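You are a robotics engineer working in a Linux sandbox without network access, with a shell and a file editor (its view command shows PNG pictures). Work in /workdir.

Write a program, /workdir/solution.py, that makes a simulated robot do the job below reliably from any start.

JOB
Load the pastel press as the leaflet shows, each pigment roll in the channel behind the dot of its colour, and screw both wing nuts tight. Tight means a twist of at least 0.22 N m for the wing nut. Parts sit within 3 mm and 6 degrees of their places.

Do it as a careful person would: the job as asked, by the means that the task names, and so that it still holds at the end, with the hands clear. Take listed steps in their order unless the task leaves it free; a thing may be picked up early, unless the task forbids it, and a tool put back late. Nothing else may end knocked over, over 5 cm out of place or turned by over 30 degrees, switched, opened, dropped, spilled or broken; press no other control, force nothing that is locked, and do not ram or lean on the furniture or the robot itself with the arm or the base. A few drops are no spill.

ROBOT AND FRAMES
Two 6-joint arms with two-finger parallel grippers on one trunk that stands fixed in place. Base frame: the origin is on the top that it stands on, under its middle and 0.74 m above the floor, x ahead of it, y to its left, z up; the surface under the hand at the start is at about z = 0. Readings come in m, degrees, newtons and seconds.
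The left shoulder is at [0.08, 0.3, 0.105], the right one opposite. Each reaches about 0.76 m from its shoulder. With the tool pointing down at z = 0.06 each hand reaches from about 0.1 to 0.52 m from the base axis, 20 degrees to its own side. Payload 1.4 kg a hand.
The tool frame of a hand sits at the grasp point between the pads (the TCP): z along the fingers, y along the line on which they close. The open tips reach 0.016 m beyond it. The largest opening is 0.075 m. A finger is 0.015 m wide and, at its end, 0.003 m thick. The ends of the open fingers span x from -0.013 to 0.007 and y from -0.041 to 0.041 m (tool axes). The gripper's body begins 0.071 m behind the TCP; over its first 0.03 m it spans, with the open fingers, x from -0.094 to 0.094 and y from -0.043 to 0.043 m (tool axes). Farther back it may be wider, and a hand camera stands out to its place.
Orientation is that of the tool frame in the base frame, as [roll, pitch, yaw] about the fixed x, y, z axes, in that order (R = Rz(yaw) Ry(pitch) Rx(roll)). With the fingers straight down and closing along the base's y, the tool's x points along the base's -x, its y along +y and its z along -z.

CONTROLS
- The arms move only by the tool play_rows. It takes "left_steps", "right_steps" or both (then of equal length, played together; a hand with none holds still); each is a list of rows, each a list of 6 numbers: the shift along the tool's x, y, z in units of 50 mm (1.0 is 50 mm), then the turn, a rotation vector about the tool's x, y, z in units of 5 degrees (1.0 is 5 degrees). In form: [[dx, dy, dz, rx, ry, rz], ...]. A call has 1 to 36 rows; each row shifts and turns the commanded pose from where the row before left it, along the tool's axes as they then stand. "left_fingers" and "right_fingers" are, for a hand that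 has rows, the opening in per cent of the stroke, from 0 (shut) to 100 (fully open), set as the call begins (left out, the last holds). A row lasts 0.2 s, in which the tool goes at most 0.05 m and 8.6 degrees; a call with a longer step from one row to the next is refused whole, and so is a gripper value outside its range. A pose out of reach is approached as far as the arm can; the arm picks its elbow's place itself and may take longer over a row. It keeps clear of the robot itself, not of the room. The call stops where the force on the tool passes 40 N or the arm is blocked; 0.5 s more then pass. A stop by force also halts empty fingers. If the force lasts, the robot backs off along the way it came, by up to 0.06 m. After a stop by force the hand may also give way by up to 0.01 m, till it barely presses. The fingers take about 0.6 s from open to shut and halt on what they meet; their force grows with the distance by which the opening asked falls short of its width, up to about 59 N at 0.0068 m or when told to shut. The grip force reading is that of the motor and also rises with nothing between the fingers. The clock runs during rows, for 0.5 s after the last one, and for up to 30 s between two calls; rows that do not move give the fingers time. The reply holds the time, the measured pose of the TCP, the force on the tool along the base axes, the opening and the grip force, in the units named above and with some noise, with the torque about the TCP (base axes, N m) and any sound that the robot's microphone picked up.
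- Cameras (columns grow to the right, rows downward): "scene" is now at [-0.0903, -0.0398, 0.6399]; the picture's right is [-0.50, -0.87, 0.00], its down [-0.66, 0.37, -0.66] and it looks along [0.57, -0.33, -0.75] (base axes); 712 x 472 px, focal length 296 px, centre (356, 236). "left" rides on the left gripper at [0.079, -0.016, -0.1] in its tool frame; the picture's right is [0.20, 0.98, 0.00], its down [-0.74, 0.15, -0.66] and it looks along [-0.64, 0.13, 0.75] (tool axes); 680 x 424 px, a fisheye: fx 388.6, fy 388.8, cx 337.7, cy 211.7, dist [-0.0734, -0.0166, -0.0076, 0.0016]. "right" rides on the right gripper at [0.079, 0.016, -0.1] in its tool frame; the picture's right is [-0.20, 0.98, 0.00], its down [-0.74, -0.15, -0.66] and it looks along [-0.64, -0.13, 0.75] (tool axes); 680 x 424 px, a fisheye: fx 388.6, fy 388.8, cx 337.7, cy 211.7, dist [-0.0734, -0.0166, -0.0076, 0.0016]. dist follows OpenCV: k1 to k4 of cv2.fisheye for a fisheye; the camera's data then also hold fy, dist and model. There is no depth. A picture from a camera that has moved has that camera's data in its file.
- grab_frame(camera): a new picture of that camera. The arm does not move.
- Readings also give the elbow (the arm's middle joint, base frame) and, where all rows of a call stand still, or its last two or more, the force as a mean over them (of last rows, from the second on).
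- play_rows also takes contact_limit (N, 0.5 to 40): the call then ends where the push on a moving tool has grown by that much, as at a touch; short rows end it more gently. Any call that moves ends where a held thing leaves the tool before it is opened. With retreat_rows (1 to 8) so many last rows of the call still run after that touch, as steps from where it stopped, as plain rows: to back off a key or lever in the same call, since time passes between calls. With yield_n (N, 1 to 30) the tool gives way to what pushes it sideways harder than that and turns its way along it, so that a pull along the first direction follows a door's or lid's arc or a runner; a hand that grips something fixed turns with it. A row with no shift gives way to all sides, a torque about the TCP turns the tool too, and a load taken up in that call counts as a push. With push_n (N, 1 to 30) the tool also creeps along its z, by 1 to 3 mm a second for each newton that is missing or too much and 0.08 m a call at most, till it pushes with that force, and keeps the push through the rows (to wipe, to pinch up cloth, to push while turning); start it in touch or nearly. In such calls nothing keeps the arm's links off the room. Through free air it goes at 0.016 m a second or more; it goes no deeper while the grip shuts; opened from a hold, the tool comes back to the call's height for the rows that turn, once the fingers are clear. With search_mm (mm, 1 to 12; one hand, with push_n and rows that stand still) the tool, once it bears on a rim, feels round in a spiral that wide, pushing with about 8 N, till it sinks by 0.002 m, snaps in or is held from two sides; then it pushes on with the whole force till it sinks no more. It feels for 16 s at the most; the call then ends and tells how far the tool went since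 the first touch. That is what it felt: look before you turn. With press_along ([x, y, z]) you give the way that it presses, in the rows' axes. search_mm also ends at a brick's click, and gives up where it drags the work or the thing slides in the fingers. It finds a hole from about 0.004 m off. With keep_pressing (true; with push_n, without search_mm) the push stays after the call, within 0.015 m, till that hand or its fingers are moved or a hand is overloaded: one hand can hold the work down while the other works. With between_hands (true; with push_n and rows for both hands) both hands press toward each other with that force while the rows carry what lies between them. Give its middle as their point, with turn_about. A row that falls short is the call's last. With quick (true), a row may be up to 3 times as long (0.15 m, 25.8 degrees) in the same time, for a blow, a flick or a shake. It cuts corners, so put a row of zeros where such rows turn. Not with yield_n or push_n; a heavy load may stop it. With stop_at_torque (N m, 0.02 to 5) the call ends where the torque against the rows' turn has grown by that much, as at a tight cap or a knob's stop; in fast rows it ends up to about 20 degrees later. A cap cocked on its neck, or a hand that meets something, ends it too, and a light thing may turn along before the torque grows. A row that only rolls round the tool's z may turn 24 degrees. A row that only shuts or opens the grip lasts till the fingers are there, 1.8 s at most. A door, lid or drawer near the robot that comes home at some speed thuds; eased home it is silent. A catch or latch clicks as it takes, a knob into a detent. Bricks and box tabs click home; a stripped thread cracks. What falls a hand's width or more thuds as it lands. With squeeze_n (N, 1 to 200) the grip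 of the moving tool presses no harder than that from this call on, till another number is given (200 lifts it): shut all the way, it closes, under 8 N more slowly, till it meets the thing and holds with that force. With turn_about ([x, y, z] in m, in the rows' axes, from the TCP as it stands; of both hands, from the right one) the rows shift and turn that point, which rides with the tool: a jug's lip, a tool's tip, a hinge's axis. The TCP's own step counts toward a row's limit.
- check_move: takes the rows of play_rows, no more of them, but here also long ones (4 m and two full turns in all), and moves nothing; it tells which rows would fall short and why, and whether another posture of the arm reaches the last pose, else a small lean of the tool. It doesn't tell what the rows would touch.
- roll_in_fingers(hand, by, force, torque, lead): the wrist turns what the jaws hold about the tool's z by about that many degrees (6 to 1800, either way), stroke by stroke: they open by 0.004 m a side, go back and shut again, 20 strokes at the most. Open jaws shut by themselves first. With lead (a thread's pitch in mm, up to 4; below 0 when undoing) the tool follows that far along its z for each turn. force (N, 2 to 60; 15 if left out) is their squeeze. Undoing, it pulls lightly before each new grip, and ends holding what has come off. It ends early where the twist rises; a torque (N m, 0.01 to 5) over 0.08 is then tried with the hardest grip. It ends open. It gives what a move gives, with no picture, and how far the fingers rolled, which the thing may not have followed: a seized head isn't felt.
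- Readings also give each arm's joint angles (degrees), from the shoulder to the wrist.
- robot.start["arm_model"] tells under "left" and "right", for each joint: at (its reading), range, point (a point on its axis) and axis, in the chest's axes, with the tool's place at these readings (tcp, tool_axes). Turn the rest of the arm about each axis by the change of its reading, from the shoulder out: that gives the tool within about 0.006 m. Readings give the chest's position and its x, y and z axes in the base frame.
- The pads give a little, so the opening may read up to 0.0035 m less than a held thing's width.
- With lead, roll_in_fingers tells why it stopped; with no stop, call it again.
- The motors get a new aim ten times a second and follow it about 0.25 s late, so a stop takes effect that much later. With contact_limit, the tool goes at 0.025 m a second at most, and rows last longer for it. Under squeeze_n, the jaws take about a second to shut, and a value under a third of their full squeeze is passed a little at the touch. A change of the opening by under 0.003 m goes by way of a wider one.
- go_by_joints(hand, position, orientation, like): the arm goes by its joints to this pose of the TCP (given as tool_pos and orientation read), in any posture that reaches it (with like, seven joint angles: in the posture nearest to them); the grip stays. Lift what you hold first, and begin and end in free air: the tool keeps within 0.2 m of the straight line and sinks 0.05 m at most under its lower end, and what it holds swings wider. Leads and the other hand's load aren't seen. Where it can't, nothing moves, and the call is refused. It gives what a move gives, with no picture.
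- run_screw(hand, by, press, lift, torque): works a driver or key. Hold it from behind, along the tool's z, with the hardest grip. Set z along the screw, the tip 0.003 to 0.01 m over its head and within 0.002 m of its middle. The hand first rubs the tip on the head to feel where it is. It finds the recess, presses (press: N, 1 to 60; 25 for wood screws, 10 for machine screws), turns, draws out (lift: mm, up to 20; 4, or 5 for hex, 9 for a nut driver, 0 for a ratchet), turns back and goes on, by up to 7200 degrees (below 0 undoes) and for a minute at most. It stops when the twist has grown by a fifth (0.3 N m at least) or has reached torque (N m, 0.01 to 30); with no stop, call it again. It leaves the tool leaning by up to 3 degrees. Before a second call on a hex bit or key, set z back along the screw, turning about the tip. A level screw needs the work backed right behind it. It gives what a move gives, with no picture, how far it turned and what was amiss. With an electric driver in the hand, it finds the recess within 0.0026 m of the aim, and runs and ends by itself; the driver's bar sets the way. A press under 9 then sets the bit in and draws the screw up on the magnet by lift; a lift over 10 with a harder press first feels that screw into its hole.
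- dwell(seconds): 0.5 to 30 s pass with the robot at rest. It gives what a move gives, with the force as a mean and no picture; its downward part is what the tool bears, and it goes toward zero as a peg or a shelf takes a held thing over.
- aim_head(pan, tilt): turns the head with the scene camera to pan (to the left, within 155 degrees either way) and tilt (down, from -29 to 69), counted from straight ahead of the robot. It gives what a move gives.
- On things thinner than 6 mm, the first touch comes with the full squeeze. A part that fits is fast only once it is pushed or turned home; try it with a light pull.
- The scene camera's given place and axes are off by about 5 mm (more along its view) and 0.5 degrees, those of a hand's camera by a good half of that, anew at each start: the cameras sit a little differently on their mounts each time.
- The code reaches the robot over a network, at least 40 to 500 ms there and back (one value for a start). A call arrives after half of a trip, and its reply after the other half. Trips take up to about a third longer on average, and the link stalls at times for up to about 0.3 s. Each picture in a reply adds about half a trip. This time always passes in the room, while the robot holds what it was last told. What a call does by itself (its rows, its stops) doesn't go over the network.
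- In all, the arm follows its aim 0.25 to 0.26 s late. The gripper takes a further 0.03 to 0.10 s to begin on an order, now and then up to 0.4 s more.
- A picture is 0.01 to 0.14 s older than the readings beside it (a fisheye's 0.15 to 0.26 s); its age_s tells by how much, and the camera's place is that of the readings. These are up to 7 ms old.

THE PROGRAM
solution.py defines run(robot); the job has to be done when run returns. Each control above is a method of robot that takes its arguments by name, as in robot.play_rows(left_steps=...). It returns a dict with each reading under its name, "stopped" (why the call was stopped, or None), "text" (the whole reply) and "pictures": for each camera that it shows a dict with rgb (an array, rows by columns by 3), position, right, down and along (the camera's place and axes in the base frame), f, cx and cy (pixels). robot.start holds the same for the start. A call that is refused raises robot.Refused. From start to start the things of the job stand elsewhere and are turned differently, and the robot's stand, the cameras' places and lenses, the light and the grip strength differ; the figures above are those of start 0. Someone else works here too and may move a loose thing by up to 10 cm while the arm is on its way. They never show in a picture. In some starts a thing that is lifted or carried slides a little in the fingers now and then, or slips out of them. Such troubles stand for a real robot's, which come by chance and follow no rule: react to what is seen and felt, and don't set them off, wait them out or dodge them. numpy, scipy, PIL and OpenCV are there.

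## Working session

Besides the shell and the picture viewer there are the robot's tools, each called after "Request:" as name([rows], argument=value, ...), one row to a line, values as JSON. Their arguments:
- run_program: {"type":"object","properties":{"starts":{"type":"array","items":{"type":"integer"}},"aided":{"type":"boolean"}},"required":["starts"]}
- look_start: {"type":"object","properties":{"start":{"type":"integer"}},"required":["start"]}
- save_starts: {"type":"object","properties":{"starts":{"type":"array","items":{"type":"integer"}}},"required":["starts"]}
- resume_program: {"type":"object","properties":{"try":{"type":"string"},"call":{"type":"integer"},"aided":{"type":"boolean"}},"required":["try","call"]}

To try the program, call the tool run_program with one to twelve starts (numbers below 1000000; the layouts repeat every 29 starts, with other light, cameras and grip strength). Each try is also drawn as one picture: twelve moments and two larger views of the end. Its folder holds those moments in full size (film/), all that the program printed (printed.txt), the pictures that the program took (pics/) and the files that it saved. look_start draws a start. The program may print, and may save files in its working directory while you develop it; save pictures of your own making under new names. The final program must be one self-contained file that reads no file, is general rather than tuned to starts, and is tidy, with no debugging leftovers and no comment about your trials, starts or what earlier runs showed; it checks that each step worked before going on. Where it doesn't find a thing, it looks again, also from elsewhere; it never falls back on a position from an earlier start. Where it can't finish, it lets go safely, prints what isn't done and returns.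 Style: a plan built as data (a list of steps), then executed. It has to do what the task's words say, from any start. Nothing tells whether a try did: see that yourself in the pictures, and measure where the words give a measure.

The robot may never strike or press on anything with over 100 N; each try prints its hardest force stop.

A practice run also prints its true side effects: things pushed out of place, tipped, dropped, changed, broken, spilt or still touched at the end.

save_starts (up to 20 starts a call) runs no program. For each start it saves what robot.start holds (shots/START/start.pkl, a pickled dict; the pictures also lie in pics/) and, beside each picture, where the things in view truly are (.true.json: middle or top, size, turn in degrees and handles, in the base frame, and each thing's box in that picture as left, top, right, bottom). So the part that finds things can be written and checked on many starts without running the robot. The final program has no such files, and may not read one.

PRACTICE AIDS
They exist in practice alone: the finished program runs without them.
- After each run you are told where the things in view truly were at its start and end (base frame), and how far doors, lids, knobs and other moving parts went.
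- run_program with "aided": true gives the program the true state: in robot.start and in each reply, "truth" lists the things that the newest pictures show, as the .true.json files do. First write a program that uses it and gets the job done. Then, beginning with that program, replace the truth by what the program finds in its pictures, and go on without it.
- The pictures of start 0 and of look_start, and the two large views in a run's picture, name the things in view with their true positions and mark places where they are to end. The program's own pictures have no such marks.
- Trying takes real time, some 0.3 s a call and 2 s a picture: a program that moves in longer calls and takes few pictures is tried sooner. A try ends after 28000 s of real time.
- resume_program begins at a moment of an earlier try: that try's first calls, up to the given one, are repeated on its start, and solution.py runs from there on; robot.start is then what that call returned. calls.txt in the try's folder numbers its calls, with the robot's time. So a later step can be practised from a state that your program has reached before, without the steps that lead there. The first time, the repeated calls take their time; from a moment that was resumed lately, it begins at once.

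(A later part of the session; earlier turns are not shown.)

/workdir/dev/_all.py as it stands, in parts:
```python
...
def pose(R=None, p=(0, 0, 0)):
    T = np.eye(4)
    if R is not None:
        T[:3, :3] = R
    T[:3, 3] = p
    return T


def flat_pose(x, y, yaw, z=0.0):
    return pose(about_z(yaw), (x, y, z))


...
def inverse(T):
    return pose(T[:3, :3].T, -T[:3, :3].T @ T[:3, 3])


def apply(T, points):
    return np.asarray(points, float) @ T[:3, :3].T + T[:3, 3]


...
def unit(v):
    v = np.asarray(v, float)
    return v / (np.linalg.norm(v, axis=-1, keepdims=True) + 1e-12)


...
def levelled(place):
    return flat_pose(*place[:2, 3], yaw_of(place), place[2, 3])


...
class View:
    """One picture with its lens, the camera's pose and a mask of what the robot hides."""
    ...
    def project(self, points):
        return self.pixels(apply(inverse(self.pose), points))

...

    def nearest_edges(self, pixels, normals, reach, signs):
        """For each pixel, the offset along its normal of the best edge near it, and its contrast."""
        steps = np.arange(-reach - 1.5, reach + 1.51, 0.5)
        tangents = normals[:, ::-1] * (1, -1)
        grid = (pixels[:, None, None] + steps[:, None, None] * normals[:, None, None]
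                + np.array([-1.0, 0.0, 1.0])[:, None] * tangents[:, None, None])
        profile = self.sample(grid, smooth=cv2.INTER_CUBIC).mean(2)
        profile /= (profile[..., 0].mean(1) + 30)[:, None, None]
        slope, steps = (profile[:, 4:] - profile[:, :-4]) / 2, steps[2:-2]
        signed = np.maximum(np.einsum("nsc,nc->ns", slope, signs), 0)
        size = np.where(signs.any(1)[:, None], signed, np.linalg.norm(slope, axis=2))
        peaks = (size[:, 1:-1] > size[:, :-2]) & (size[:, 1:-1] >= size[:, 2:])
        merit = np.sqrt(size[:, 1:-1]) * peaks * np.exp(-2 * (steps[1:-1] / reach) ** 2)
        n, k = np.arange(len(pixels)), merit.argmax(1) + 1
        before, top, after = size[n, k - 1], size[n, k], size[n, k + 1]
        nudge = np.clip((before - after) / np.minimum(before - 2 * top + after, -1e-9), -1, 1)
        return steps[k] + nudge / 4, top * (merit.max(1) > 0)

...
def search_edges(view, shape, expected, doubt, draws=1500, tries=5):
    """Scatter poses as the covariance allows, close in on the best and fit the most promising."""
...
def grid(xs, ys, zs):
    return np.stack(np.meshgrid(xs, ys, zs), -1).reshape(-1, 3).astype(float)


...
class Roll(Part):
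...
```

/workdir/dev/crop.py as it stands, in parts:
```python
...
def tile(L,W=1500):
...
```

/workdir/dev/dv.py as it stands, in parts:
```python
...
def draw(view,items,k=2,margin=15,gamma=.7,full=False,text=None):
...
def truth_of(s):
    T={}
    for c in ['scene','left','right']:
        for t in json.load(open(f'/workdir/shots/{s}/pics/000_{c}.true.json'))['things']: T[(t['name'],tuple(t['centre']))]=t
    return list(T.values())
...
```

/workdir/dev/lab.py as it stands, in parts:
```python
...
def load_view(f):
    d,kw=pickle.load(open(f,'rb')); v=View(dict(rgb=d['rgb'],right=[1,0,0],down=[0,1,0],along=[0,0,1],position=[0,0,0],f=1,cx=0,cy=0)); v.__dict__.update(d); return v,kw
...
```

Request:
run_program(starts=[145,146,148,149,150,154,155,157,160,164,167,170], aided=true)

```text
start 145: the program ran to its end; ended at 592 s after 251 calls; force stops 1, the hardest at 40 N; side effects: none; picture: runs/026_start145/film.png
truly, at the start (base frame, m): lower mould middle [0.793, -0.362, 0.016], turned -52.0 degrees; steel-backed upper mould middle [0.612, -0.497, 0.02], turned -109.0 degrees; blue pigment roll middle [0.313, -0.168, 0.026], turned 135.0 degrees; yellow pigment roll middle [0.274, -0.129, 0.026], turned 135.0 degrees; red pigment roll middle [0.351, -0.207, 0.026], turned 135.0 degrees; wing nut middle [0.422, -0.115, 0.023], turned 135.0 degrees; wing nut middle [0.343, -0.046, 0.023], turned 70.0 degrees; press work board middle [0.521, -0.327, 0.011], turned 135.0 degrees; press bed middle [0.525, -0.323, 0.042], turned 135.0 degrees; leaflet middle [0.266, -0.52, 0.133], turned 143.0 degrees
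truly, at the end (base frame, m): lower mould middle [0.521, -0.327, 0.033], turned -45.0 degrees; steel-backed upper mould middle [0.611, -0.497, 0.02], turned -109.0 degrees; blue pigment roll middle [0.314, -0.167, 0.026], turned 135.0 degrees; yellow pigment roll middle [0.273, -0.129, 0.026], turned 135.0 degrees; red pigment roll middle [0.351, -0.207, 0.026], turned 135.0 degrees; wing nut middle [0.422, -0.115, 0.023], turned 135.0 degrees; wing nut middle [0.343, -0.046, 0.023], turned 70.0 degrees; press work board middle [0.521, -0.327, 0.011], turned 135.0 degrees; press bed middle [0.525, -0.323, 0.042], turned 135.0 degrees; leaflet middle [0.266, -0.52, 0.133], turned 143.0 degrees
set the lower mould on the studs: stopped in row 11 (right hand): the arm was blocked (hand on something outside)
set the lower mould on the studs: stopped in row 6 (right hand): the force on the tool passed its limit at 40 N (the readings are from after the stop)
lay the first roll: a pose is out of reach
lay the first roll: a pose is out of reach
lay the first roll: a pose is out of reach
lay the first roll: a pose is out of reach
lay the first roll: a pose is out of reach
NOT DONE 6 lay the first roll

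start 146: the program ran to its end; ended at 426 s after 193 calls; force stops 0; side effects: none; picture: runs/026_start146/film.png
truly, at the start (base frame, m): lower mould middle [0.728, -0.396, 0.019], turned 89.0 degrees; steel-backed upper mould middle [0.6, -0.523, 0.02], turned 175.0 degrees; blue pigment roll middle [0.242, -0.098, 0.026], turned 135.0 degrees; yellow pigment roll middle [0.203, -0.059, 0.026], turned 135.0 degrees; red pigment roll middle [0.281, -0.136, 0.026], turned 135.0 degrees; wing nut middle [0.351, -0.045, 0.023], turned 135.0 degrees; wing nut middle [0.291, 0.016, 0.023], turned 135.0 degrees; press bed middle [0.455, -0.252, 0.042], turned 135.0 degrees; press work board middle [0.45, -0.257, 0.011], turned 135.0 degrees; leaflet middle [0.282, -0.529, 0.133], turned 140.0 degrees
truly, at the end (base frame, m): lower mould middle [0.451, -0.257, 0.033], turned 135.0 degrees; steel-backed upper mould middle [0.6, -0.523, 0.02], turned 175.0 degrees; blue pigment roll middle [0.237, -0.102, 0.026], turned 135.0 degrees; red pigment roll middle [0.281, -0.136, 0.026], turned 135.0 degrees; wing nut middle [0.351, -0.045, 0.023], turned 135.0 degrees; wing nut middle [0.291, 0.016, 0.023], turned 135.0 degrees; press work board middle [0.45, -0.257, 0.011], turned 135.0 degrees; press bed middle [0.455, -0.252, 0.042], turned 135.0 degrees; leaflet middle [0.282, -0.529, 0.133], turned 140.0 degrees
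lay the second roll: a pose is out of reach
lay the second roll: a pose is out of reach
lay the second roll: stopped in row 3 (right hand): the held thing left the tool
lay the second roll: a pose is out of reach
lay the second roll: a pose is out of reach
NOT DONE 7 lay the second roll

start 148: the program ran to its end; ended at 372 s after 163 calls; force stops 0; side effects: none; picture: runs/026_start148/film.png
truly, at the start (base frame, m): lower mould middle [0.725, -0.407, 0.019], turned 161.0 degrees; steel-backed upper mould middle [0.665, -0.58, 0.02], turned 164.0 degrees; blue pigment roll middle [0.242, -0.168, 0.026], turned 135.0 degrees; yellow pigment roll middle [0.203, -0.129, 0.026], turned 135.0 degrees; red pigment roll middle [0.281, -0.207, 0.026], turned 135.0 degrees; wing nut middle [0.345, -0.132, 0.023], turned -37.0 degrees; wing nut middle [0.291, -0.055, 0.023], turned 135.0 degrees; press bed middle [0.455, -0.323, 0.042], turned 135.0 degrees; press work board middle [0.45, -0.327, 0.011], turned 135.0 degrees; leaflet middle [0.232, -0.544, 0.133], turned 125.0 degrees
truly, at the end (base frame, m): lower mould middle [0.451, -0.328, 0.033], turned 135.0 degrees; steel-backed upper mould middle [0.665, -0.58, 0.02], turned 164.0 degrees; blue pigment roll middle [0.243, -0.166, 0.026], turned 135.0 degrees; yellow pigment roll middle [0.203, -0.129, 0.026], turned 135.0 degrees; red pigment roll middle [0.281, -0.207, 0.026], turned 135.0 degrees; wing nut middle [0.345, -0.132, 0.023], turned -37.0 degrees; wing nut middle [0.291, -0.055, 0.023], turned 135.0 degrees; press work board middle [0.45, -0.327, 0.011], turned 135.0 degrees; press bed middle [0.455, -0.323, 0.042], turned 135.0 degrees; leaflet middle [0.224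, -0.553, 0.133], turned 128.0 degrees
lay the first roll: a pose is out of reach
lay the first roll: a pose is out of reach
lay the first roll: a pose is out of reach
lay the first roll: a pose is out of reach
lay the first roll: a pose is out of reach
NOT DONE 6 lay the first roll

start 149: the program ran to its end; ended at 1588 s after 607 calls; force stops 0; side effects: none; picture: runs/026_start149/film.png
truly, at the start (base frame, m): lower mould middle [0.634, -0.453, 0.019], turned 49.0 degrees; steel-backed upper mould middle [0.605, -0.188, 0.019], turned -165.0 degrees; blue pigment roll middle [0.242, -0.098, 0.026], turned 135.0 degrees; yellow pigment roll middle [0.203, -0.059, 0.026], turned 135.0 degrees; red pigment roll middle [0.281, -0.136, 0.026], turned 135.0 degrees; wing nut middle [0.351, -0.045, 0.023], turned 135.0 degrees; wing nut middle [0.291, 0.016, 0.023], turned 135.0 degrees; press bed middle [0.455, -0.252, 0.042], turned 135.0 degrees; press work board middle [0.45, -0.257, 0.011], turned 135.0 degrees; leaflet middle [0.289, -0.535, 0.133], turned 122.0 degrees
truly, at the end (base frame, m): lower mould middle [0.45, -0.257, 0.033], turned -45.0 degrees; steel-backed upper mould middle [0.451, -0.257, 0.052], turned 135.0 degrees; wing nut middle [0.372, -0.008, 0.019], turned 134.0 degrees; wing nut middle [0.291, 0.016, 0.023], turned 135.0 degrees; leaflet middle [0.264, -0.556, 0.133], turned 130.0 degrees; press work board middle [0.45, -0.257, 0.011], turned 135.0 degrees; press bed middle [0.455, -0.252, 0.042], turned 135.0 degrees
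screw the far wing nut tight: stopped in row 10 (right hand): the held thing left the tool
screw the far wing nut tight: the first wing nut does not show
screw the far wing nut tight: the first wing nut does not show
screw the far wing nut tight: the first wing nut does not show
screw the far wing nut tight: the first wing nut does not show
NOT DONE 10 screw the far wing nut tight

start 150: the program ran to its end; ended at 188 s after 71 calls; force stops 0; side effects: none; picture: runs/026_start150/film.png
truly, at the start (base frame, m): lower mould middle [0.771, -0.375, 0.019], turned -57.0 degrees; steel-backed upper mould middle [0.598, -0.501, 0.02], turned 25.0 degrees; blue pigment roll middle [0.242, -0.098, 0.026], turned 135.0 degrees; yellow pigment roll middle [0.203, -0.059, 0.026], turned 135.0 degrees; red pigment roll middle [0.281, -0.136, 0.026], turned 135.0 degrees; wing nut middle [0.337, -0.045, 0.023], turned 153.0 degrees; wing nut middle [0.274, 0.011, 0.023], turned -84.0 degrees; press bed middle [0.455, -0.252, 0.042], turned 135.0 degrees; press work board middle [0.45, -0.257, 0.011], turned 135.0 degrees; leaflet middle [0.275, -0.504, 0.133], turned 128.0 degrees
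truly, at the end (base frame, m): lower mould middle [0.771, -0.375, 0.019], turned -57.0 degrees; steel-backed upper mould middle [0.598, -0.501, 0.02], turned 25.0 degrees; blue pigment roll middle [0.242, -0.098, 0.026], turned 135.0 degrees; yellow pigment roll middle [0.203, -0.059, 0.026], turned 135.0 degrees; red pigment roll middle [0.281, -0.136, 0.026], turned 135.0 degrees; wing nut middle [0.337, -0.045, 0.023], turned 153.0 degrees; wing nut middle [0.274, 0.011, 0.023], turned -84.0 degrees; press bed middle [0.455, -0.252, 0.042], turned 135.0 degrees; press work board middle [0.45, -0.257, 0.011], turned 135.0 degrees; leaflet middle [0.275, -0.504, 0.133], turned 128.0 degrees
set the lower mould on the studs: the lower mould does not show
set the lower mould on the studs: the lower mould does not show
set the lower mould on the studs: the lower mould does not show
set the lower mould on the studs: the lower mould does not show
set the lower mould on the studs: the lower mould does not show
NOT DONE 5 set the lower mould on the studs

start 154: the program ran to its end; ended at 1038 s after 531 calls; force stops 2, the hardest at 40 N; side effects: none; picture: runs/026_start154/film.png
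truly, at the start (base frame, m): lower mould middle [0.689, 0.258, 0.017], turned -147.0 degrees; steel-backed upper mould middle [0.752, 0.02, 0.02], turned 149.0 degrees; blue pigment roll middle [0.29, 0.052, 0.026], turned 180.0 degrees; yellow pigment roll middle [0.235, 0.052, 0.026], turned 180.0 degrees; red pigment roll middle [0.345, 0.052, 0.026], turned 180.0 degrees; wing nut middle [0.33, 0.167, 0.023], turned 180.0 degrees; wing nut middle [0.245, 0.167, 0.023], turned 180.0 degrees; leaflet middle [0.556, -0.219, 0.133], turned 172.0 degrees; press bed middle [0.55, 0.093, 0.042], turned 180.0 degrees; press work board middle [0.55, 0.087, 0.011], turned 180.0 degrees
truly, at the end (base frame, m): lower mould middle [0.551, 0.087, 0.033], turned 180.0 degrees; steel-backed upper mould middle [0.797, -0.003, 0.02], turned 159.0 degrees; blue pigment roll middle [0.585, 0.088, 0.042], turned 180.0 degrees; yellow pigment roll middle [0.551, 0.086, 0.042], turned 180.0 degrees; red pigment roll middle [0.517, 0.088, 0.042], turned -180.0 degrees; wing nut middle [0.33, 0.167, 0.023], turned 180.0 degrees; wing nut middle [0.245, 0.167, 0.023], turned 180.0 degrees; press bed middle [0.55, 0.093, 0.042], turned 180.0 degrees; press work board middle [0.55, 0.087, 0.011], turned 180.0 degrees; leaflet middle [0.556, -0.219, 0.133], turned 172.0 degrees
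set the upper mould on the studs: the upper mould cannot be brought within grasp
set the upper mould on the studs: stopped in row 11 (left hand): the force on the tool passed its limit at 40 N (the readings are from after the stop)
set the upper mould on the studs: the upper mould cannot be brought within grasp
set the upper mould on the studs: stopped in row 8 (left hand): the force on the tool passed its limit at 40 N (the readings are from after the stop)
set the upper mould on the studs: the upper mould cannot be brought within grasp
NOT DONE 9 set the upper mould on the studs

start 155: the program ran to its end; ended at 414 s after 185 calls; force stops 0; side effects: none; picture: runs/026_start155/film.png
truly, at the start (base frame, m): lower mould middle [0.741, -0.455, 0.019], turned -82.0 degrees; steel-backed upper mould middle [0.593, -0.614, 0.02], turned 86.0 degrees; blue pigment roll middle [0.242, -0.168, 0.026], turned 135.0 degrees; yellow pigment roll middle [0.203, -0.129, 0.026], turned 135.0 degrees; red pigment roll middle [0.281, -0.207, 0.026], turned 135.0 degrees; wing nut middle [0.351, -0.115, 0.023], turned 135.0 degrees; wing nut middle [0.291, -0.055, 0.023], turned 135.0 degrees; press bed middle [0.455, -0.323, 0.042], turned 135.0 degrees; press work board middle [0.45, -0.327, 0.011], turned 135.0 degrees; leaflet middle [0.22, -0.551, 0.133], turned 131.0 degrees
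truly, at the end (base frame, m): lower mould middle [0.451, -0.327, 0.033], turned -45.0 degrees; steel-backed upper mould middle [0.593, -0.614, 0.02], turned 86.0 degrees; blue pigment roll middle [0.242, -0.168, 0.026], turned 136.0 degrees; yellow pigment roll middle [0.451, -0.327, 0.042], turned -45.0 degrees; red pigment roll middle [0.281, -0.207, 0.026], turned 135.0 degrees; wing nut middle [0.351, -0.115, 0.023], turned 135.0 degrees; wing nut middle [0.291, -0.055, 0.023], turned 135.0 degrees; press work board middle [0.45, -0.327, 0.011], turned 135.0 degrees; press bed middle [0.455, -0.323, 0.042], turned 135.0 degrees; leaflet middle [0.22, -0.551, 0.133], turned 131.0 degrees
lay the second roll: a pose is out of reach
lay the second roll: a pose is out of reach
lay the second roll: a pose is out of reach
lay the second roll: a pose is out of reach
lay the second roll: a pose is out of reach
NOT DONE 7 lay the second roll

start 157: the program ran to its end; ended at 383 s after 156 calls; force stops 0; side effects: none; picture: runs/026_start157/film.png
truly, at the start (base frame, m): lower mould middle [0.733, -0.518, 0.019], turned 8.0 degrees; steel-backed upper mould middle [0.395, -0.419, 0.02], turned 145.0 degrees; blue pigment roll middle [0.242, -0.168, 0.026], turned 135.0 degrees; yellow pigment roll middle [0.203, -0.129, 0.026], turned 135.0 degrees; red pigment roll middle [0.251, -0.194, 0.026], turned 148.0 degrees; wing nut middle [0.351, -0.115, 0.023], turned 135.0 degrees; wing nut middle [0.301, -0.073, 0.023], turned 96.0 degrees; press bed middle [0.455, -0.323, 0.042], turned 135.0 degrees; press work board middle [0.45, -0.327, 0.011], turned 135.0 degrees; leaflet middle [0.275, -0.541, 0.133], turned 132.0 degrees
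truly, at the end (base frame, m): lower mould middle [0.45, -0.328, 0.033], turned -45.0 degrees; steel-backed upper mould middle [0.395, -0.419, 0.02], turned 145.0 degrees; blue pigment roll middle [0.242, -0.168, 0.026], turned 136.0 degrees; yellow pigment roll middle [0.203, -0.129, 0.026], turned 135.0 degrees; red pigment roll middle [0.251, -0.194, 0.026], turned 148.0 degrees; wing nut middle [0.351, -0.115, 0.023], turned 135.0 degrees; wing nut middle [0.3, -0.073, 0.023], turned 96.0 degrees; press work board middle [0.45, -0.327, 0.011], turned 135.0 degrees; press bed middle [0.455, -0.323, 0.042], turned 135.0 degrees; leaflet middle [0.266, -0.551, 0.133], turned 135.0 degrees
lay the first roll: a pose is out of reach
lay the first roll: a pose is out of reach
lay the first roll: a pose is out of reach
lay the first roll: a pose is out of reach
lay the first roll: a pose is out of reach
NOT DONE 6 lay the first roll

start 160: the program ran to its end; ended at 492 s after 195 calls; force stops 0; side effects: none; picture: runs/026_start160/film.png
truly, at the start (base frame, m): lower mould middle [0.761, -0.409, 0.019], turned 74.0 degrees; steel-backed upper mould middle [0.61, -0.61, 0.02], turned -132.0 degrees; blue pigment roll middle [0.313, -0.168, 0.026], turned 135.0 degrees; yellow pigment roll middle [0.274, -0.129, 0.026], turned 135.0 degrees; red pigment roll middle [0.347, -0.171, 0.026], turned -138.0 degrees; wing nut middle [0.426, -0.094, 0.023], turned -26.0 degrees; wing nut middle [0.362, -0.055, 0.023], turned 135.0 degrees; press work board middle [0.521, -0.327, 0.011], turned 135.0 degrees; press bed middle [0.525, -0.323, 0.042], turned 135.0 degrees; leaflet middle [0.277, -0.504, 0.133], turned 131.0 degrees
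truly, at the end (base frame, m): lower mould middle [0.521, -0.328, 0.033], turned -45.0 degrees; steel-backed upper mould middle [0.61, -0.61, 0.02], turned -132.0 degrees; blue pigment roll middle [0.313, -0.168, 0.026], turned 135.0 degrees; yellow pigment roll middle [0.274, -0.129, 0.026], turned 135.0 degrees; red pigment roll middle [0.347, -0.171, 0.026], turned -139.0 degrees; wing nut middle [0.426, -0.094, 0.023], turned -26.0 degrees; wing nut middle [0.362, -0.055, 0.023], turned 135.0 degrees; press work board middle [0.521, -0.327, 0.011], turned 135.0 degrees; press bed middle [0.525, -0.323, 0.042], turned 135.0 degrees; leaflet middle [0.255, -0.53, 0.133], turned 139.0 degrees
lay the first roll: a pose is out of reach
lay the first roll: a pose is out of reach
lay the first roll: a pose is out of reach
lay the first roll: a pose is out of reach
lay the first roll: the fingers did not close on the blue roll
NOT DONE 6 lay the first roll

start 164: the program ran to its end; ended at 377 s after 178 calls; force stops 0; side effects: none; picture: runs/026_start164/film.png
truly, at the start (base frame, m): lower mould middle [0.723, 0.232, 0.019], turned 135.0 degrees; steel-backed upper mould middle [0.698, -0.031, 0.02], turned 13.0 degrees; blue pigment roll middle [0.19, 0.063, 0.026], turned 180.0 degrees; yellow pigment roll middle [0.135, 0.067, 0.026], turned 180.0 degrees; red pigment roll middle [0.244, 0.059, 0.026], turned -180.0 degrees; wing nut middle [0.23, 0.167, 0.023], turned 180.0 degrees; wing nut middle [0.145, 0.167, 0.023], turned 180.0 degrees; press bed middle [0.45, 0.093, 0.042], turned 180.0 degrees; press work board middle [0.45, 0.087, 0.011], turned 180.0 degrees; leaflet middle [0.254, -0.111, 0.14], turned 174.0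 degrees
truly, at the end (base frame, m): lower mould middle [0.45, 0.087, 0.033], turned 180.0 degrees; steel-backed upper mould middle [0.698, -0.031, 0.02], turned 13.0 degrees; blue pigment roll middle [0.19, 0.062, 0.026], turned 179.0 degrees; yellow pigment roll middle [0.135, 0.067, 0.026], turned 180.0 degrees; red pigment roll middle [0.244, 0.059, 0.026], turned 180.0 degrees; wing nut middle [0.23, 0.167, 0.023], turned 180.0 degrees; wing nut middle [0.145, 0.167, 0.023], turned 180.0 degrees; leaflet middle [0.254, -0.111, 0.14], turned 174.0 degrees; press work board middle [0.45, 0.087, 0.011], turned 180.0 degrees; press bed middle [0.45, 0.093, 0.042], turned 180.0 degrees
lay the first roll: a pose is out of reach
lay the first roll: a pose is out of reach
lay the first roll: a pose is out of reach
lay the first roll: a pose is out of reach
lay the first roll: a pose is out of reach
NOT DONE 6 lay the first roll

start 167: the program ran to its end; ended at 412 s after 155 calls; force stops 0; side effects: none; picture: runs/026_start167/film.png
truly, at the start (base frame, m): lower mould middle [0.618, -0.214, 0.019], turned -40.0 degrees; steel-backed upper mould middle [0.58, -0.518, 0.02], turned 139.0 degrees; blue pigment roll middle [0.242, -0.098, 0.026], turned 135.0 degrees; yellow pigment roll middle [0.203, -0.059, 0.026], turned 135.0 degrees; red pigment roll middle [0.281, -0.136, 0.026], turned 135.0 degrees; wing nut middle [0.351, -0.045, 0.023], turned 135.0 degrees; wing nut middle [0.291, 0.016, 0.023], turned 135.0 degrees; leaflet middle [0.281, -0.492, 0.133], turned 129.0 degrees
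truly, at the end (base frame, m): lower mould middle [0.45, -0.257, 0.033], turned -45.0 degrees; steel-backed upper mould middle [0.58, -0.518, 0.02], turned 139.0 degrees; blue pigment roll middle [0.241, -0.098, 0.026], turned 136.0 degrees; yellow pigment roll middle [0.451, -0.257, 0.042], turned 135.0 degrees; red pigment roll middle [0.281, -0.136, 0.026], turned 135.0 degrees; wing nut middle [0.351, -0.045, 0.023], turned 135.0 degrees; wing nut middle [0.291, 0.016, 0.023], turned 135.0 degrees; press work board middle [0.45, -0.257, 0.011], turned 135.0 degrees; press bed middle [0.455, -0.252, 0.042], turned 135.0 degrees; leaflet middle [0.275, -0.497, 0.133], turned 131.0 degrees
set the lower mould on the studs: the lower mould is not where it was seen
lay the second roll: a pose is out of reach
lay the second roll: a pose is out of reach
lay the second roll: the fingers did not close on the blue roll
lay the second roll: the fingers did not close on the blue roll
lay the second roll: the fingers did not close on the blue roll
NOT DONE 7 lay the second roll

start 170: the program ran to its end; ended at 443 s after 196 calls; force stops 0; side effects: none; picture: runs/026_start170/film.png
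truly, at the start (base frame, m): lower mould middle [0.753, 0.208, 0.019], turned -179.0 degrees; steel-backed upper mould middle [0.708, 0.008, 0.02], turned 35.0 degrees; blue pigment roll middle [0.19, 0.052, 0.026], turned 180.0 degrees; yellow pigment roll middle [0.135, 0.052, 0.026], turned 180.0 degrees; red pigment roll middle [0.245, 0.052, 0.026], turned 180.0 degrees; wing nut middle [0.23, 0.167, 0.023], turned -180.0 degrees; wing nut middle [0.144, 0.184, 0.023], turned 148.0 degrees; leaflet middle [0.554, -0.202, 0.133], turned 176.0 degrees; press bed middle [0.45, 0.093, 0.042], turned -180.0 degrees; press work board middle [0.45, 0.087, 0.011], turned -180.0 degrees
truly, at the end (base frame, m): lower mould middle [0.451, 0.087, 0.033], turned 180.0 degrees; steel-backed upper mould middle [0.708, 0.008, 0.02], turned 35.0 degrees; blue pigment roll middle [0.191, 0.056, 0.026], turned -180.0 degrees; yellow pigment roll middle [0.135, 0.052, 0.026], turned -180.0 degrees; red pigment roll middle [0.417, 0.088, 0.042], turned 180.0 degrees; wing nut middle [0.23, 0.167, 0.023], turned -180.0 degrees; wing nut middle [0.144, 0.184, 0.023], turned 148.0 degrees; leaflet middle [0.554, -0.202, 0.133], turned 176.0 degrees; press work board middle [0.45, 0.087, 0.011], turned -180.0 degrees; press bed middle [0.45, 0.093, 0.042], turned -180.0 degrees
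lay the second roll: a pose is out of reach
lay the second roll: the fingers did not close on the blue roll
lay the second roll: the fingers did not close on the blue roll
lay the second roll: the fingers did not close on the blue roll
lay the second roll: the fingers did not close on the blue roll
NOT DONE 7 lay the second roll
```

```bash
cd /workdir; sed -n '/STEP 6/,$p' runs/026_start148/log.txt | cut -c1-200 | head -40; echo; sed -n '/STEP 7/,$p' runs/026_start167/log.txt | cut -c1-200 | head -50
```

```text
STEP 6 lay the first roll cpu 16
84   fix share 0.66 n 433 by=[ 0.5 -1.5 -0.1 -0.2 -0.1  0.1]
84 track blue roll share 0.96 n 54 by=[ 0.   0.2  0.1  0.9  0.  -0.2] true=[ 3.7 -2.2 -1. ]
84 in channel off=[[-298.1  -15.8  -14.8] [-298.2  -55.8  -15.1]]
84 grasp blue roll merit=10.541 lean=15.
86   fix share 0.77 n 269 by=[ 0.2  1.9  1.2  0.1  0.  -0. ]
86 track blue roll share 0.80 n 59 by=[ 5.2 -1.9  5.7  0.1 -0.   0.8] true=[ 5.9 -7.2 -6.7]
88   fix share 0.79 n 230 by=[ 0.4  0.2 -0.  -0.2 -0.2 -0. ]
88 track blue roll share 0.75 n 59 by=[ 1.  -0.5  0.1 -0.  -0.   0.2] true=[ 6.3 -8.2 -6.8]
93 at blue roll miss=[ 0.   0.1 -1.1 -0.3  0.5  0.4]
96 held blue roll share 0.97 n 44 shares=[0.68 0.97] by=[-3.8 -0.1 -4.  -0.2  0.  -0.4] true=[ 4.3 -4.5 -3.2]
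96 spin merit=-1000.012 lean=19.916
96 TROUBLE why=lay the first roll: a pose is out of reach
102   fix share 0.75 n 245 by=[-0.  -0.8 -0.8 -0.  -0.1 -0.1]
102 track yellow roll share 0.95 n 54 by=[ 0.8  1.7 -0.4 -0.7 -0.  -0.3] true=[ 2.  -3.9  0.5]
102 in channel off=[[-318.9  -53.3  -17.4] [-318.7  -13.4  -15.6]]
102 grasp yellow roll merit=10.541 lean=15.
104   fix share 0.00 n 0 by=[0. 0. 0. 0. 0. 0.]
104 track yellow roll share 0.66 n 59 by=[-2.4 -2.3  3.  -1.1  0.  -1.5] true=[ 5.4 -3.9 -2.5]
106   fix share 0.00 n 0 by=[0. 0. 0. 0. 0. 0.]
106 track yellow roll share 0.70 n 59 by=[ 0.4 -0.3 -0.1 -0.2 -0.   0.6] true=[ 5.3 -3.4 -2.4]
108 at yellow roll miss=[ 0.1  0.3 -0.6  0.  -0.1 -0. ]
111 held yellow roll share 0.68 n 41 shares=[0.678 0.684] by=[ 0.2 -0.  -0.1  0.1  0.   0.1] true=[ 5.1 -4.  -2.2]
111 spin merit=-1000.005 lean=19.964
111 TROUBLE why=lay the first roll: a pose is out of reach
117   fix share 0.73 n 242 by=[ 0.7 -1.5 -1.5 -0.  -0.2  0.1]
117 track yellow roll share 0.95 n 54 by=[ 1.7  2.2 -2.9  1.2  0.   0.6] true=[ 2.  -4.5  0.7]
117 in channel off=[[-319.5  -52.9  -17.6] [-319.2  -12.9  -15.9]]
117 grasp yellow roll merit=10.544 lean=15.
119   fix share 0.00 n 0 by=[0. 0. 0. 0. 0. 0.]
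119 track yellow roll share 0.68 n 59 by=[-1.7 -2.2  2.9 -0.9 -0.  -1.5] true=[ 4.8 -4.2 -2.1]
121   fix share 0.00 n 0 by=[0. 0. 0. 0. 0. 0.]
121 track yellow roll share 0.77 n 59 by=[ 0.8 -0.1  0.7 -1.  -0.   1.2] true=[ 4.3 -3.4 -2.9]
124 at yellow roll miss=[-0.1  0.2  0.3  0.1 -0.2  0.6]
127 held yellow roll share 0.69 n 41 shares=[0.685 0.698] by=[-0.1 -0.  -0.1  0.1  0.   0.1] true=[ 4.6 -3.4 -2.8]
127 spin merit=-1000.007 lean=20.051
127 TROUBLE why=lay the first roll: a pose is out of reach
133   fix share 0.73 n 240 by=[ 0.2 -0.6 -0.8 -0.  -0.1 -0. ]
133 track yellow roll share 0.93 n 54 by=[ 1.3  2.6 -3.2  1.7  0.   0.1] true=[ 1.9 -3.7  0.4]
133 in channel off=[[-319.5  -52.7  -17.2] [-319.1  -12.7  -15.6]]

STEP 7 lay the second roll cpu 19
94   fix share 0.68 n 367 by=[-0.4 -1.6 -1.1 -0.3 -0.2  0. ]
94 track blue roll share 0.97 n 53 by=[ 1.1  0.8 -1.4  0.2  0.   0.4] true=[ 3.4 -1.3 -0.8]
94 in channel off=[[-297.3  -56.2  -15.5] [-297.4  -16.2  -14.9]]
94 grasp blue roll merit=10.453 lean=15.
96   fix share 0.00 n 0 by=[0. 0. 0. 0. 0. 0.]
96 track blue roll share 0.76 n 59 by=[ 2.7 -1.   4.6 -0.6 -0.  -0.1] true=[ 2.3  1.3 -5.3]
98   fix share 0.00 n 0 by=[0. 0. 0. 0. 0. 0.]
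98 track blue roll share 0.79 n 59 by=[ 1.4 -1.1  0.5 -0.1  0.  -0.3] true=[ 2.1  3.1 -5.9]
101 at blue roll miss=[-0.6 -0.2  0.4 -0.4  0.2  0.1]
104 held blue roll share 0.86 n 40 shares=[0.862 0.954] by=[-0.7 -0.  -0.8  0.1  0.   0.1] true=[ 1.5  1.9 -4.8]
104 spin merit=-1000.02 lean=19.859
104 TROUBLE why=lay the second roll: a pose is out of reach
110   fix share 0.59 n 379 by=[-0.8 -1.  -0.8 -0.3 -0.2 -0.1]
110 track blue roll share 0.97 n 53 by=[-3.   0.3 -4.   1.   0.   0.2] true=[ 2.7 -1.1 -1. ]
110 in channel off=[[-297.2  -57.9  -15.3] [-297.5  -17.9  -14.6]]
110 grasp blue roll merit=10.45 lean=15.
112   fix share 0.00 n 0 by=[0. 0. 0. 0. 0. 0.]
112 track blue roll share 0.76 n 59 by=[ 4.1 -2.3  6.8 -0.8 -0.  -0.2] true=[ 1.5  3.5 -7.8]
114   fix share 0.00 n 0 by=[0. 0. 0. 0. 0. 0.]
114 track blue roll share 0.76 n 59 by=[ 1.6 -0.6 -0.2  0.1 -0.  -0.4] true=[ 0.7  5.  -7.7]
117 at blue roll miss=[-0.5  0.1  0.4  0.2 -0.1  0.5]
120 held blue roll share 0.93 n 42 shares=[0.642 0.934] by=[-4.4 -0.2 -3.4 -2.7 -0.   2.3] true=[ 3.1  1.3 -4.6]
120 spin merit=-1000.049 lean=20.35
120 TROUBLE why=lay the second roll: a pose is out of reach
126   fix share 0.64 n 371 by=[-1.3 -0.6 -0.8 -0.2 -0.1 -0.1]
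126 track blue roll share 0.97 n 53 by=[-1.   0.1 -2.8  3.3  0.  -2.5] true=[ 3.8 -0.4 -1.9]
126 in channel off=[[-297.9  -59.2  -14.3] [-297.5  -19.2  -13.9]]
126 grasp blue roll merit=10.467 lean=15.
128   fix share 0.00 n 0 by=[0. 0. 0. 0. 0. 0.]
128 track blue roll share 0.76 n 59 by=[ 6.4 -2.7  8.6 -3.6 -0.   3.1] true=[  1.3   6.2 -10.4]
130   fix share 0.00 n 0 by=[0. 0. 0. 0. 0. 0.]
130 track blue roll share 0.72 n 59 by=[ 2.1 -0.6  0.2  0.1  0.   0.2] true=[  0.2   8.  -10.7]
132 at blue roll miss=[ 0.7  0.4  0.1  0.  -0.   0. ]
133 TROUBLE why=lay the second roll: the fingers did not close on the blue roll
136   fix share 0.65 n 398 by=[-0.3 -0.9 -0.6 -0.2 -0.1 -0.1]
136 track blue roll share 0.96 n 53 by=[-9.2 -1.4 -8.5  2.8 -0.  -2.7] true=[ 4.2 -0.9 -2.3]
136 in channel off=[[-298.3  -64.8  -13.7] [-298.3  -24.8  -13.7]]
136 grasp blue roll merit=10.459 lean=15.
138   fix share 0.00 n 0 by=[0. 0. 0. 0. 0. 0.]
138 track blue roll share 0.68 n 59 by=[ 5.4 -1.7  6.8  2.6 -0.  -2.6] true=[ 1.6  4.2 -9. ]
140   fix share 0.00 n 0 by=[0. 0. 0. 0. 0. 0.]
140 track blue roll share 0.68 n 59 by=[ 1.3 -0.9 -0.7 -0.8 -0.   0.9] true=[ 1.4  5.8 -8.3]
143 at blue roll miss=[-0.2  0.  -0.6 -0.3  0.2 -0.6]
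144 TROUBLE why=lay the second roll: the fingers did not close on the blue roll
147   fix share 0.64 n 397 by=[-0.1 -1.3 -0.7 -0.2 -0.1  0. ]
147 track blue roll share 0.97 n 53 by=[-7.   7.8 -6.6 -1.3  0.   1.7] true=[ 4.3 -0.8 -2. ]
147 in channel off=[[-298.3  -59.3  -14.1] [-298.3  -19.3  -13.9]]
147 grasp blue roll merit=10.46 lean=15.
149   fix share 0.00 n 0 by=[0. 0. 0. 0. 0. 0.]
```

```bash
cd /workdir; ls runs/026_start167/dbg | sed -n 30,60p | tr '\n' ' '; cat > dev/zoom.py <<'E'
# zoom.py 'run:call,run:call' k : crop round the fitted outline
from lab import *
SH={'red':partial(roll_outline,'red'),'yellow':partial(roll_outline,'yellow'),'blue':partial(roll_outline,'blue'),'nut':nut_outline,'stud':nut_outline,'lower':lower_outline,'upper':upper_outline}
def shape_of(tag): return next((s for k,s in SH.items() if k in tag),press_outline)
def view_of(spec):
    r,c=spec.split(':'); d=glob.glob(f'/workdir/runs/{r}' if '_' in r else f'/workdir/runs/*_start{r}'); return load_view(f'{sorted(d)[-1]}/views/{int(c):04d}.pkl')
if __name__=='__main__':
    L=[]
    for spec in sys.argv[1].split(','):
        v,kw=view_of(spec); L.append(draw(v,[(shape_of(kw['tag']),p) for p in kw['items']],k=float(sys.argv[2]),margin=int(sys.argv[3]) if len(sys.argv)>3 else 20,gamma=.8,text=spec+' '+kw['tag']))
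    cv2.imwrite('/workdir/v/a.png',tile(L,1900))
E
cd dev; python3 zoom.py 167:94,167:96,167:98,167:104,167:128,148:86,148:104,148:111 3
```

```text
0070track_lower_mould.jpg 0072track_yellow_roll.jpg 0074track_yellow_roll.jpg 0076track_yellow_roll.jpg 0081held_yellow_roll.jpg 0083held_yellow_roll.jpg 0085held_yellow_roll.jpg 0092track_yellow_roll.jpg 0094track_blue_roll.jpg 0096track_blue_roll.jpg 0098track_blue_roll.jpg 0104held_blue_roll.jpg 0110track_blue_roll.jpg 0112track_blue_roll.jpg 0114track_blue_roll.jpg 0120held_blue_roll.jpg 0126track_blue_roll.jpg 0128track_blue_roll.jpg 0130track_blue_roll.jpg 0136track_blue_roll.jpg 0138track_blue_roll.jpg 0140track_blue_roll.jpg 0147track_blue_roll.jpg 0149track_blue_roll.jpg 0151track_blue_roll.jpg 
```

View /workdir/v/a.png

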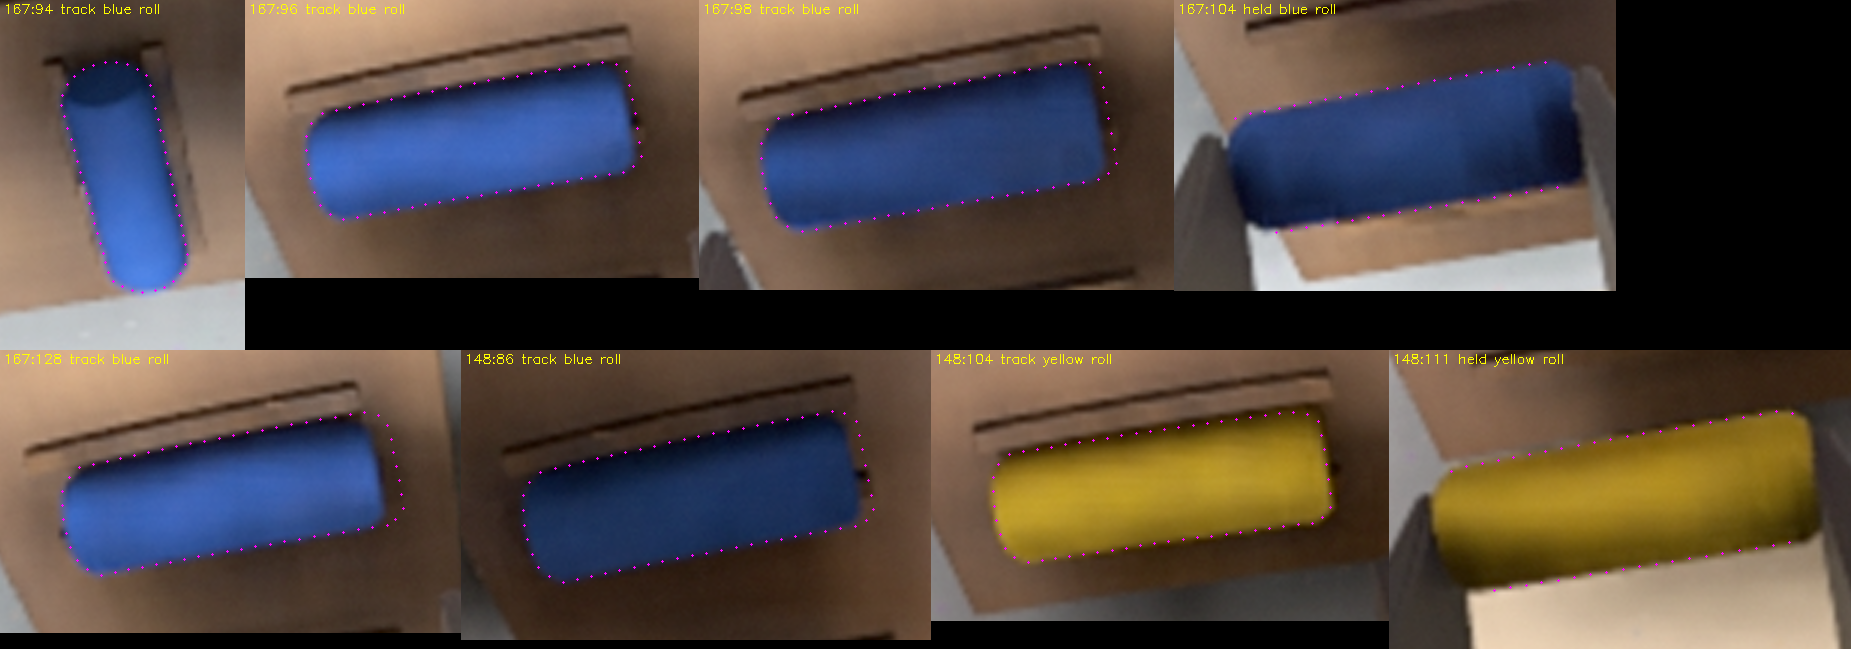

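```bash
cd /workdir; cat > dev/evalroll.py <<'E'
from zoom import *
dv.DEV=lambda *a,**k:None
import inspect,textwrap
src=textwrap.dedent(inspect.getsource(View.nearest_edges))
def variant(p):
    s=src.replace("profile /= (profile[..., 0].mean(1) + 30)[:, None, None]",
      f"light=np.maximum(profile[...,:1],0)+30; e=np.where((signs[:,0]==0)&signs.any(1),{p},0)[:,None,None]; profile/=light**e*light.mean(1,keepdims=True)**(1-e)")
    d={}; exec(s,dv.__dict__,d); return d['nearest_edges']
V={p:variant(p) for p in (0,0.5,0.75,1)}
what=sys.argv[1]; res={}
for f in sorted(glob.glob(f'/workdir/runs/02[3-9]*/dbg/*track*{what}*.jpg')):
    r,c=f.split('/')[3],f.split('/')[-1][:4]; v,kw=view_of(f'{r}:{c}')
    if what not in kw['tag'] or 'track' not in kw['tag']: continue
    name=kw['tag'][6:]; part=Roll(name.split()[0]) if what=='roll' else Nut(name)
    T=kw['truth']; b=T['press work board'][0]; C=kw['press']@inverse(flat_pose(*b['centre'][:2],b['yaw']*DEG))
    old=kw['items'][0]; t=min(T[NAMES[name]],key=lambda t:np.linalg.norm(apply(C,t['centre'])-old[:3,3])); true=apply(C,t['centre'])
    exp=pose(levelled(old)[:3,:3],true-part.middle); dist=np.linalg.norm(true-v.pose[:3,3]); ray=unit(true-v.pose[:3,3])
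    for p in V:
        View.nearest_edges=V[p]; fit=search_edges(v,part.shape,exp,part.LYING,600,3)
        res.setdefault((name.split()[0] if what=='roll' else 'nut',dist<.18,p),[]).append(((apply(fit.place,part.middle)-true)@ray/MM,fit.share))
for k in sorted(res):
    a=np.array(res[k]); print(k,len(a),'depth mean %.1f sd %.1f min %.1f max %.1f  share mean %.2f min %.2f'%(a[:,0].mean(),a[:,0].std(),a[:,0].min(),a[:,0].max(),a[:,1].mean(),a[:,1].min()))
E
cd dev; time python3 evalroll.py roll; python3 evalroll.py nut
```

```text
('blue', np.False_, 0) 45 depth mean -3.9 sd 1.9 min -9.6 max -1.2  share mean 0.95 min 0.75
('blue', np.False_, 0.5) 45 depth mean -4.7 sd 2.5 min -12.9 max -1.0  share mean 0.93 min 0.81
('blue', np.False_, 0.75) 45 depth mean -4.8 sd 2.6 min -13.2 max -0.9  share mean 0.92 min 0.80
('blue', np.False_, 1) 45 depth mean -4.9 sd 2.6 min -13.5 max -0.8  share mean 0.91 min 0.78
('blue', np.True_, 0) 96 depth mean -5.6 sd 2.6 min -11.8 max 0.2  share mean 0.79 min 0.63
('blue', np.True_, 0.5) 96 depth mean -5.7 sd 3.2 min -13.6 max 4.4  share mean 0.78 min 0.62
('blue', np.True_, 0.75) 96 depth mean -5.9 sd 3.5 min -14.9 max 5.3  share mean 0.77 min 0.61
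('blue', np.True_, 1) 96 depth mean -6.1 sd 3.6 min -15.4 max 5.8  share mean 0.76 min 0.52
('red', np.False_, 0) 5 depth mean -0.7 sd 1.5 min -3.3 max 1.4  share mean 0.88 min 0.76
('red', np.False_, 0.5) 5 depth mean -4.1 sd 1.4 min -6.2 max -1.9  share mean 0.91 min 0.83
('red', np.False_, 0.75) 5 depth mean -4.7 sd 1.5 min -6.9 max -2.5  share mean 0.89 min 0.82
('red', np.False_, 1) 5 depth mean -4.8 sd 1.6 min -7.1 max -2.2  share mean 0.85 min 0.70
('red', np.True_, 0) 14 depth mean -2.6 sd 2.2 min -6.6 max 2.8  share mean 0.83 min 0.68
('red', np.True_, 0.5) 14 depth mean -3.3 sd 4.6 min -11.0 max 6.2  share mean 0.79 min 0.61
('red', np.True_, 0.75) 14 depth mean -4.3 sd 5.6 min -11.9 max 7.0  share mean 0.79 min 0.65
('red', np.True_, 1) 14 depth mean -4.1 sd 5.7 min -12.7 max 7.4  share mean 0.77 min 0.62
('yellow', np.False_, 0) 10 depth mean 0.1 sd 0.9 min -1.4 max 1.5  share mean 0.94 min 0.88
('yellow', np.False_, 0.5) 10 depth mean -3.8 sd 2.1 min -9.0 max -0.8  share mean 0.93 min 0.88
('yellow', np.False_, 0.75) 10 depth mean -5.4 sd 2.4 min -11.2 max -1.0  share mean 0.90 min 0.79
('yellow', np.False_, 1) 10 depth mean -6.7 sd 2.7 min -12.8 max -1.3  share mean 0.88 min 0.74
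('yellow', np.True_, 0) 26 depth mean 0.1 sd 2.0 min -6.1 max 2.0  share mean 0.80 min 0.63
('yellow', np.True_, 0.5) 26 depth mean -2.2 sd 2.9 min -12.9 max 3.1  share mean 0.82 min 0.66
('yellow', np.True_, 0.75) 26 depth mean -4.1 sd 4.0 min -17.0 max 3.6  share mean 0.77 min 0.61
('yellow', np.True_, 1) 26 depth mean -5.1 sd 3.8 min -13.8 max 3.9  share mean 0.77 min 0.58
('nut', np.False_, 0) 7 depth mean -0.5 sd 2.0 min -2.3 max 2.3  share mean 0.63 min 0.39
('nut', np.False_, 0.5) 7 depth mean -0.4 sd 2.4 min -2.9 max 3.1  share mean 0.62 min 0.39
('nut', np.False_, 0.75) 7 depth mean -0.4 sd 2.6 min -3.2 max 3.3  share mean 0.60 min 0.38
('nut', np.False_, 1) 7 depth mean -0.7 sd 3.1 min -4.0 max 3.6  share mean 0.59 min 0.38
('nut', np.True_, 0) 13 depth mean 0.3 sd 3.2 min -4.6 max 5.7  share mean 0.65 min 0.39
('nut', np.True_, 0.5) 13 depth mean 0.4 sd 2.5 min -4.1 max 5.0  share mean 0.72 min 0.61
('nut', np.True_, 0.75) 13 depth mean 0.5 sd 2.5 min -3.9 max 5.0  share mean 0.70 min 0.61
('nut', np.True_, 1) 13 depth mean 0.7 sd 2.7 min -3.7 max 5.1  share mean 0.69 min 0.58
real	1m7.719s
user	1m5.155s
sys	0m2.437s
```

```bash
cd /workdir/dev; python3 - <<'E'
from zoom import *
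for s in (0,1,5,22):
    print([(t['name'][:6],t['size']) for t in truth_of(s) if 'roll' in t['name'] or 'nut' in t['name']])
L=[]
for spec in ['167:96','167:128','148:86','148:104']:
    v,kw=view_of(spec); p=kw['items'][0]; uv=v.project(apply(p,grid((-.012,.012),(-.03,.03),0))); lo=uv.min(0).astype(int)-12; hi=uv.max(0).astype(int)+12
    im=v.rgb[lo[1]:hi[1],lo[0]:hi[0],::-1]; L.append(cv2.resize((255*(im/255.)**.45).astype(np.uint8),None,fx=4.5,fy=4.5,interpolation=cv2.INTER_NEAREST))
    c=v.project(p[:3,3]).astype(int); print(spec); print(v.rgb[c[1]-34:c[1]-14,c[0]].T); print(v.rgb[c[1]+14:c[1]+28,c[0]].T)
cv2.imwrite('/workdir/v/a.png',tile(L,1900))
E
```

```text
[('blue p', [0.016, 0.045, 0.016]), ('yellow', [0.016, 0.045, 0.016]), ('red pi', [0.016, 0.045, 0.016]), ('wing n', [0.041, 0.018, 0.025]), ('wing n', [0.041, 0.018, 0.025])]
[('blue p', [0.016, 0.045, 0.016]), ('yellow', [0.016, 0.045, 0.016]), ('red pi', [0.016, 0.045, 0.016]), ('wing n', [0.041, 0.018, 0.025]), ('wing n', [0.041, 0.018, 0.025])]
[('blue p', [0.016, 0.045, 0.016]), ('yellow', [0.016, 0.045, 0.016]), ('red pi', [0.016, 0.045, 0.016]), ('wing n', [0.041, 0.018, 0.025]), ('wing n', [0.041, 0.018, 0.025])]
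[('blue p', [0.016, 0.045, 0.016]), ('yellow', [0.016, 0.045, 0.016]), ('red pi', [0.016, 0.045, 0.016]), ('wing n', [0.041, 0.018, 0.025]), ('wing n', [0.041, 0.018, 0.025])]
167:96
[[151 150 150 148 128  80  55  73 114 124 122 118 117 119 110  79  32  14  14  16]
 [112 112 112 112  96  53  31  48  88  97  97  92  90  94  87  61  23  13  18  23]
 [ 86  85  86  89  76  36  16  32  70  79  79  75  74  77  74  55  27  26  39  49]]
[[ 39  39  37  36  36  37  39  42  46  48  51  50  51  52]
 [ 71  70  68  66  61  52  43  35  33  33  36  35  36  37]
 [154 151 146 141 129 107  76  47  30  26  28  27  27  28]]
167:128
[[140 139 139 134 104  54  37  62  96 105 108 110 108 103  84  52  20   9  11  13]
 [104 103 104 102  76  33  19  42  73  79  81  82  82  78  64  38  13   9  15  19]
 [ 79  79  80  80  59  19   7  30  58  62  62  62  62  62  53  37  22  23  34  43]]
[[ 30  31  32  32  29  32  34  38  42  44  45  44  45  48]
 [ 58  57  58  56  51  46  37  31  29  31  31  29  30  33]
 [125 123 123 120 112  97  67  40  26  23  23  21  22  25]]
148:86
[[63 62 60 54 33 17 24 43 50 47 45 44 45 42 30 12  5  3  3  6]
 [45 44 43 39 20  5 11 29 35 32 31 30 32 30 22  8  5  5  7 10]
 [34 33 32 29 12  0  5 21 27 24 23 22 23 23 20 11 13 17 21 26]]
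[[16 16 16 14 15 18 21 22 27 29 29 30 27 29]
 [32 32 32 30 29 27 22 16 16 16 17 18 15 17]
 [66 67 66 63 62 55 40 22 14 10  9 10  8 10]]
148:104
[[105 106  98  65  37  41  67  90 103 103 103 101 100  88  60  45  46  52  61  75]
 [ 77  79  73  45  20  24  48  67  76  74  73  72  72  62  37  25  27  32  40  52]
 [ 59  61  57  32  10  15  36  52  59  54  52  51  52  43  18   3   2   2   3   6]]
[[118 112 108 104  99  86  60  39  38  38  39  38  40  42]
 [ 89  85  82  79  74  62  39  21  21  21  23  23  25  26]
 [ 15  14  14  13  13  11   3   0   5   7   9   8   9  10]]
```

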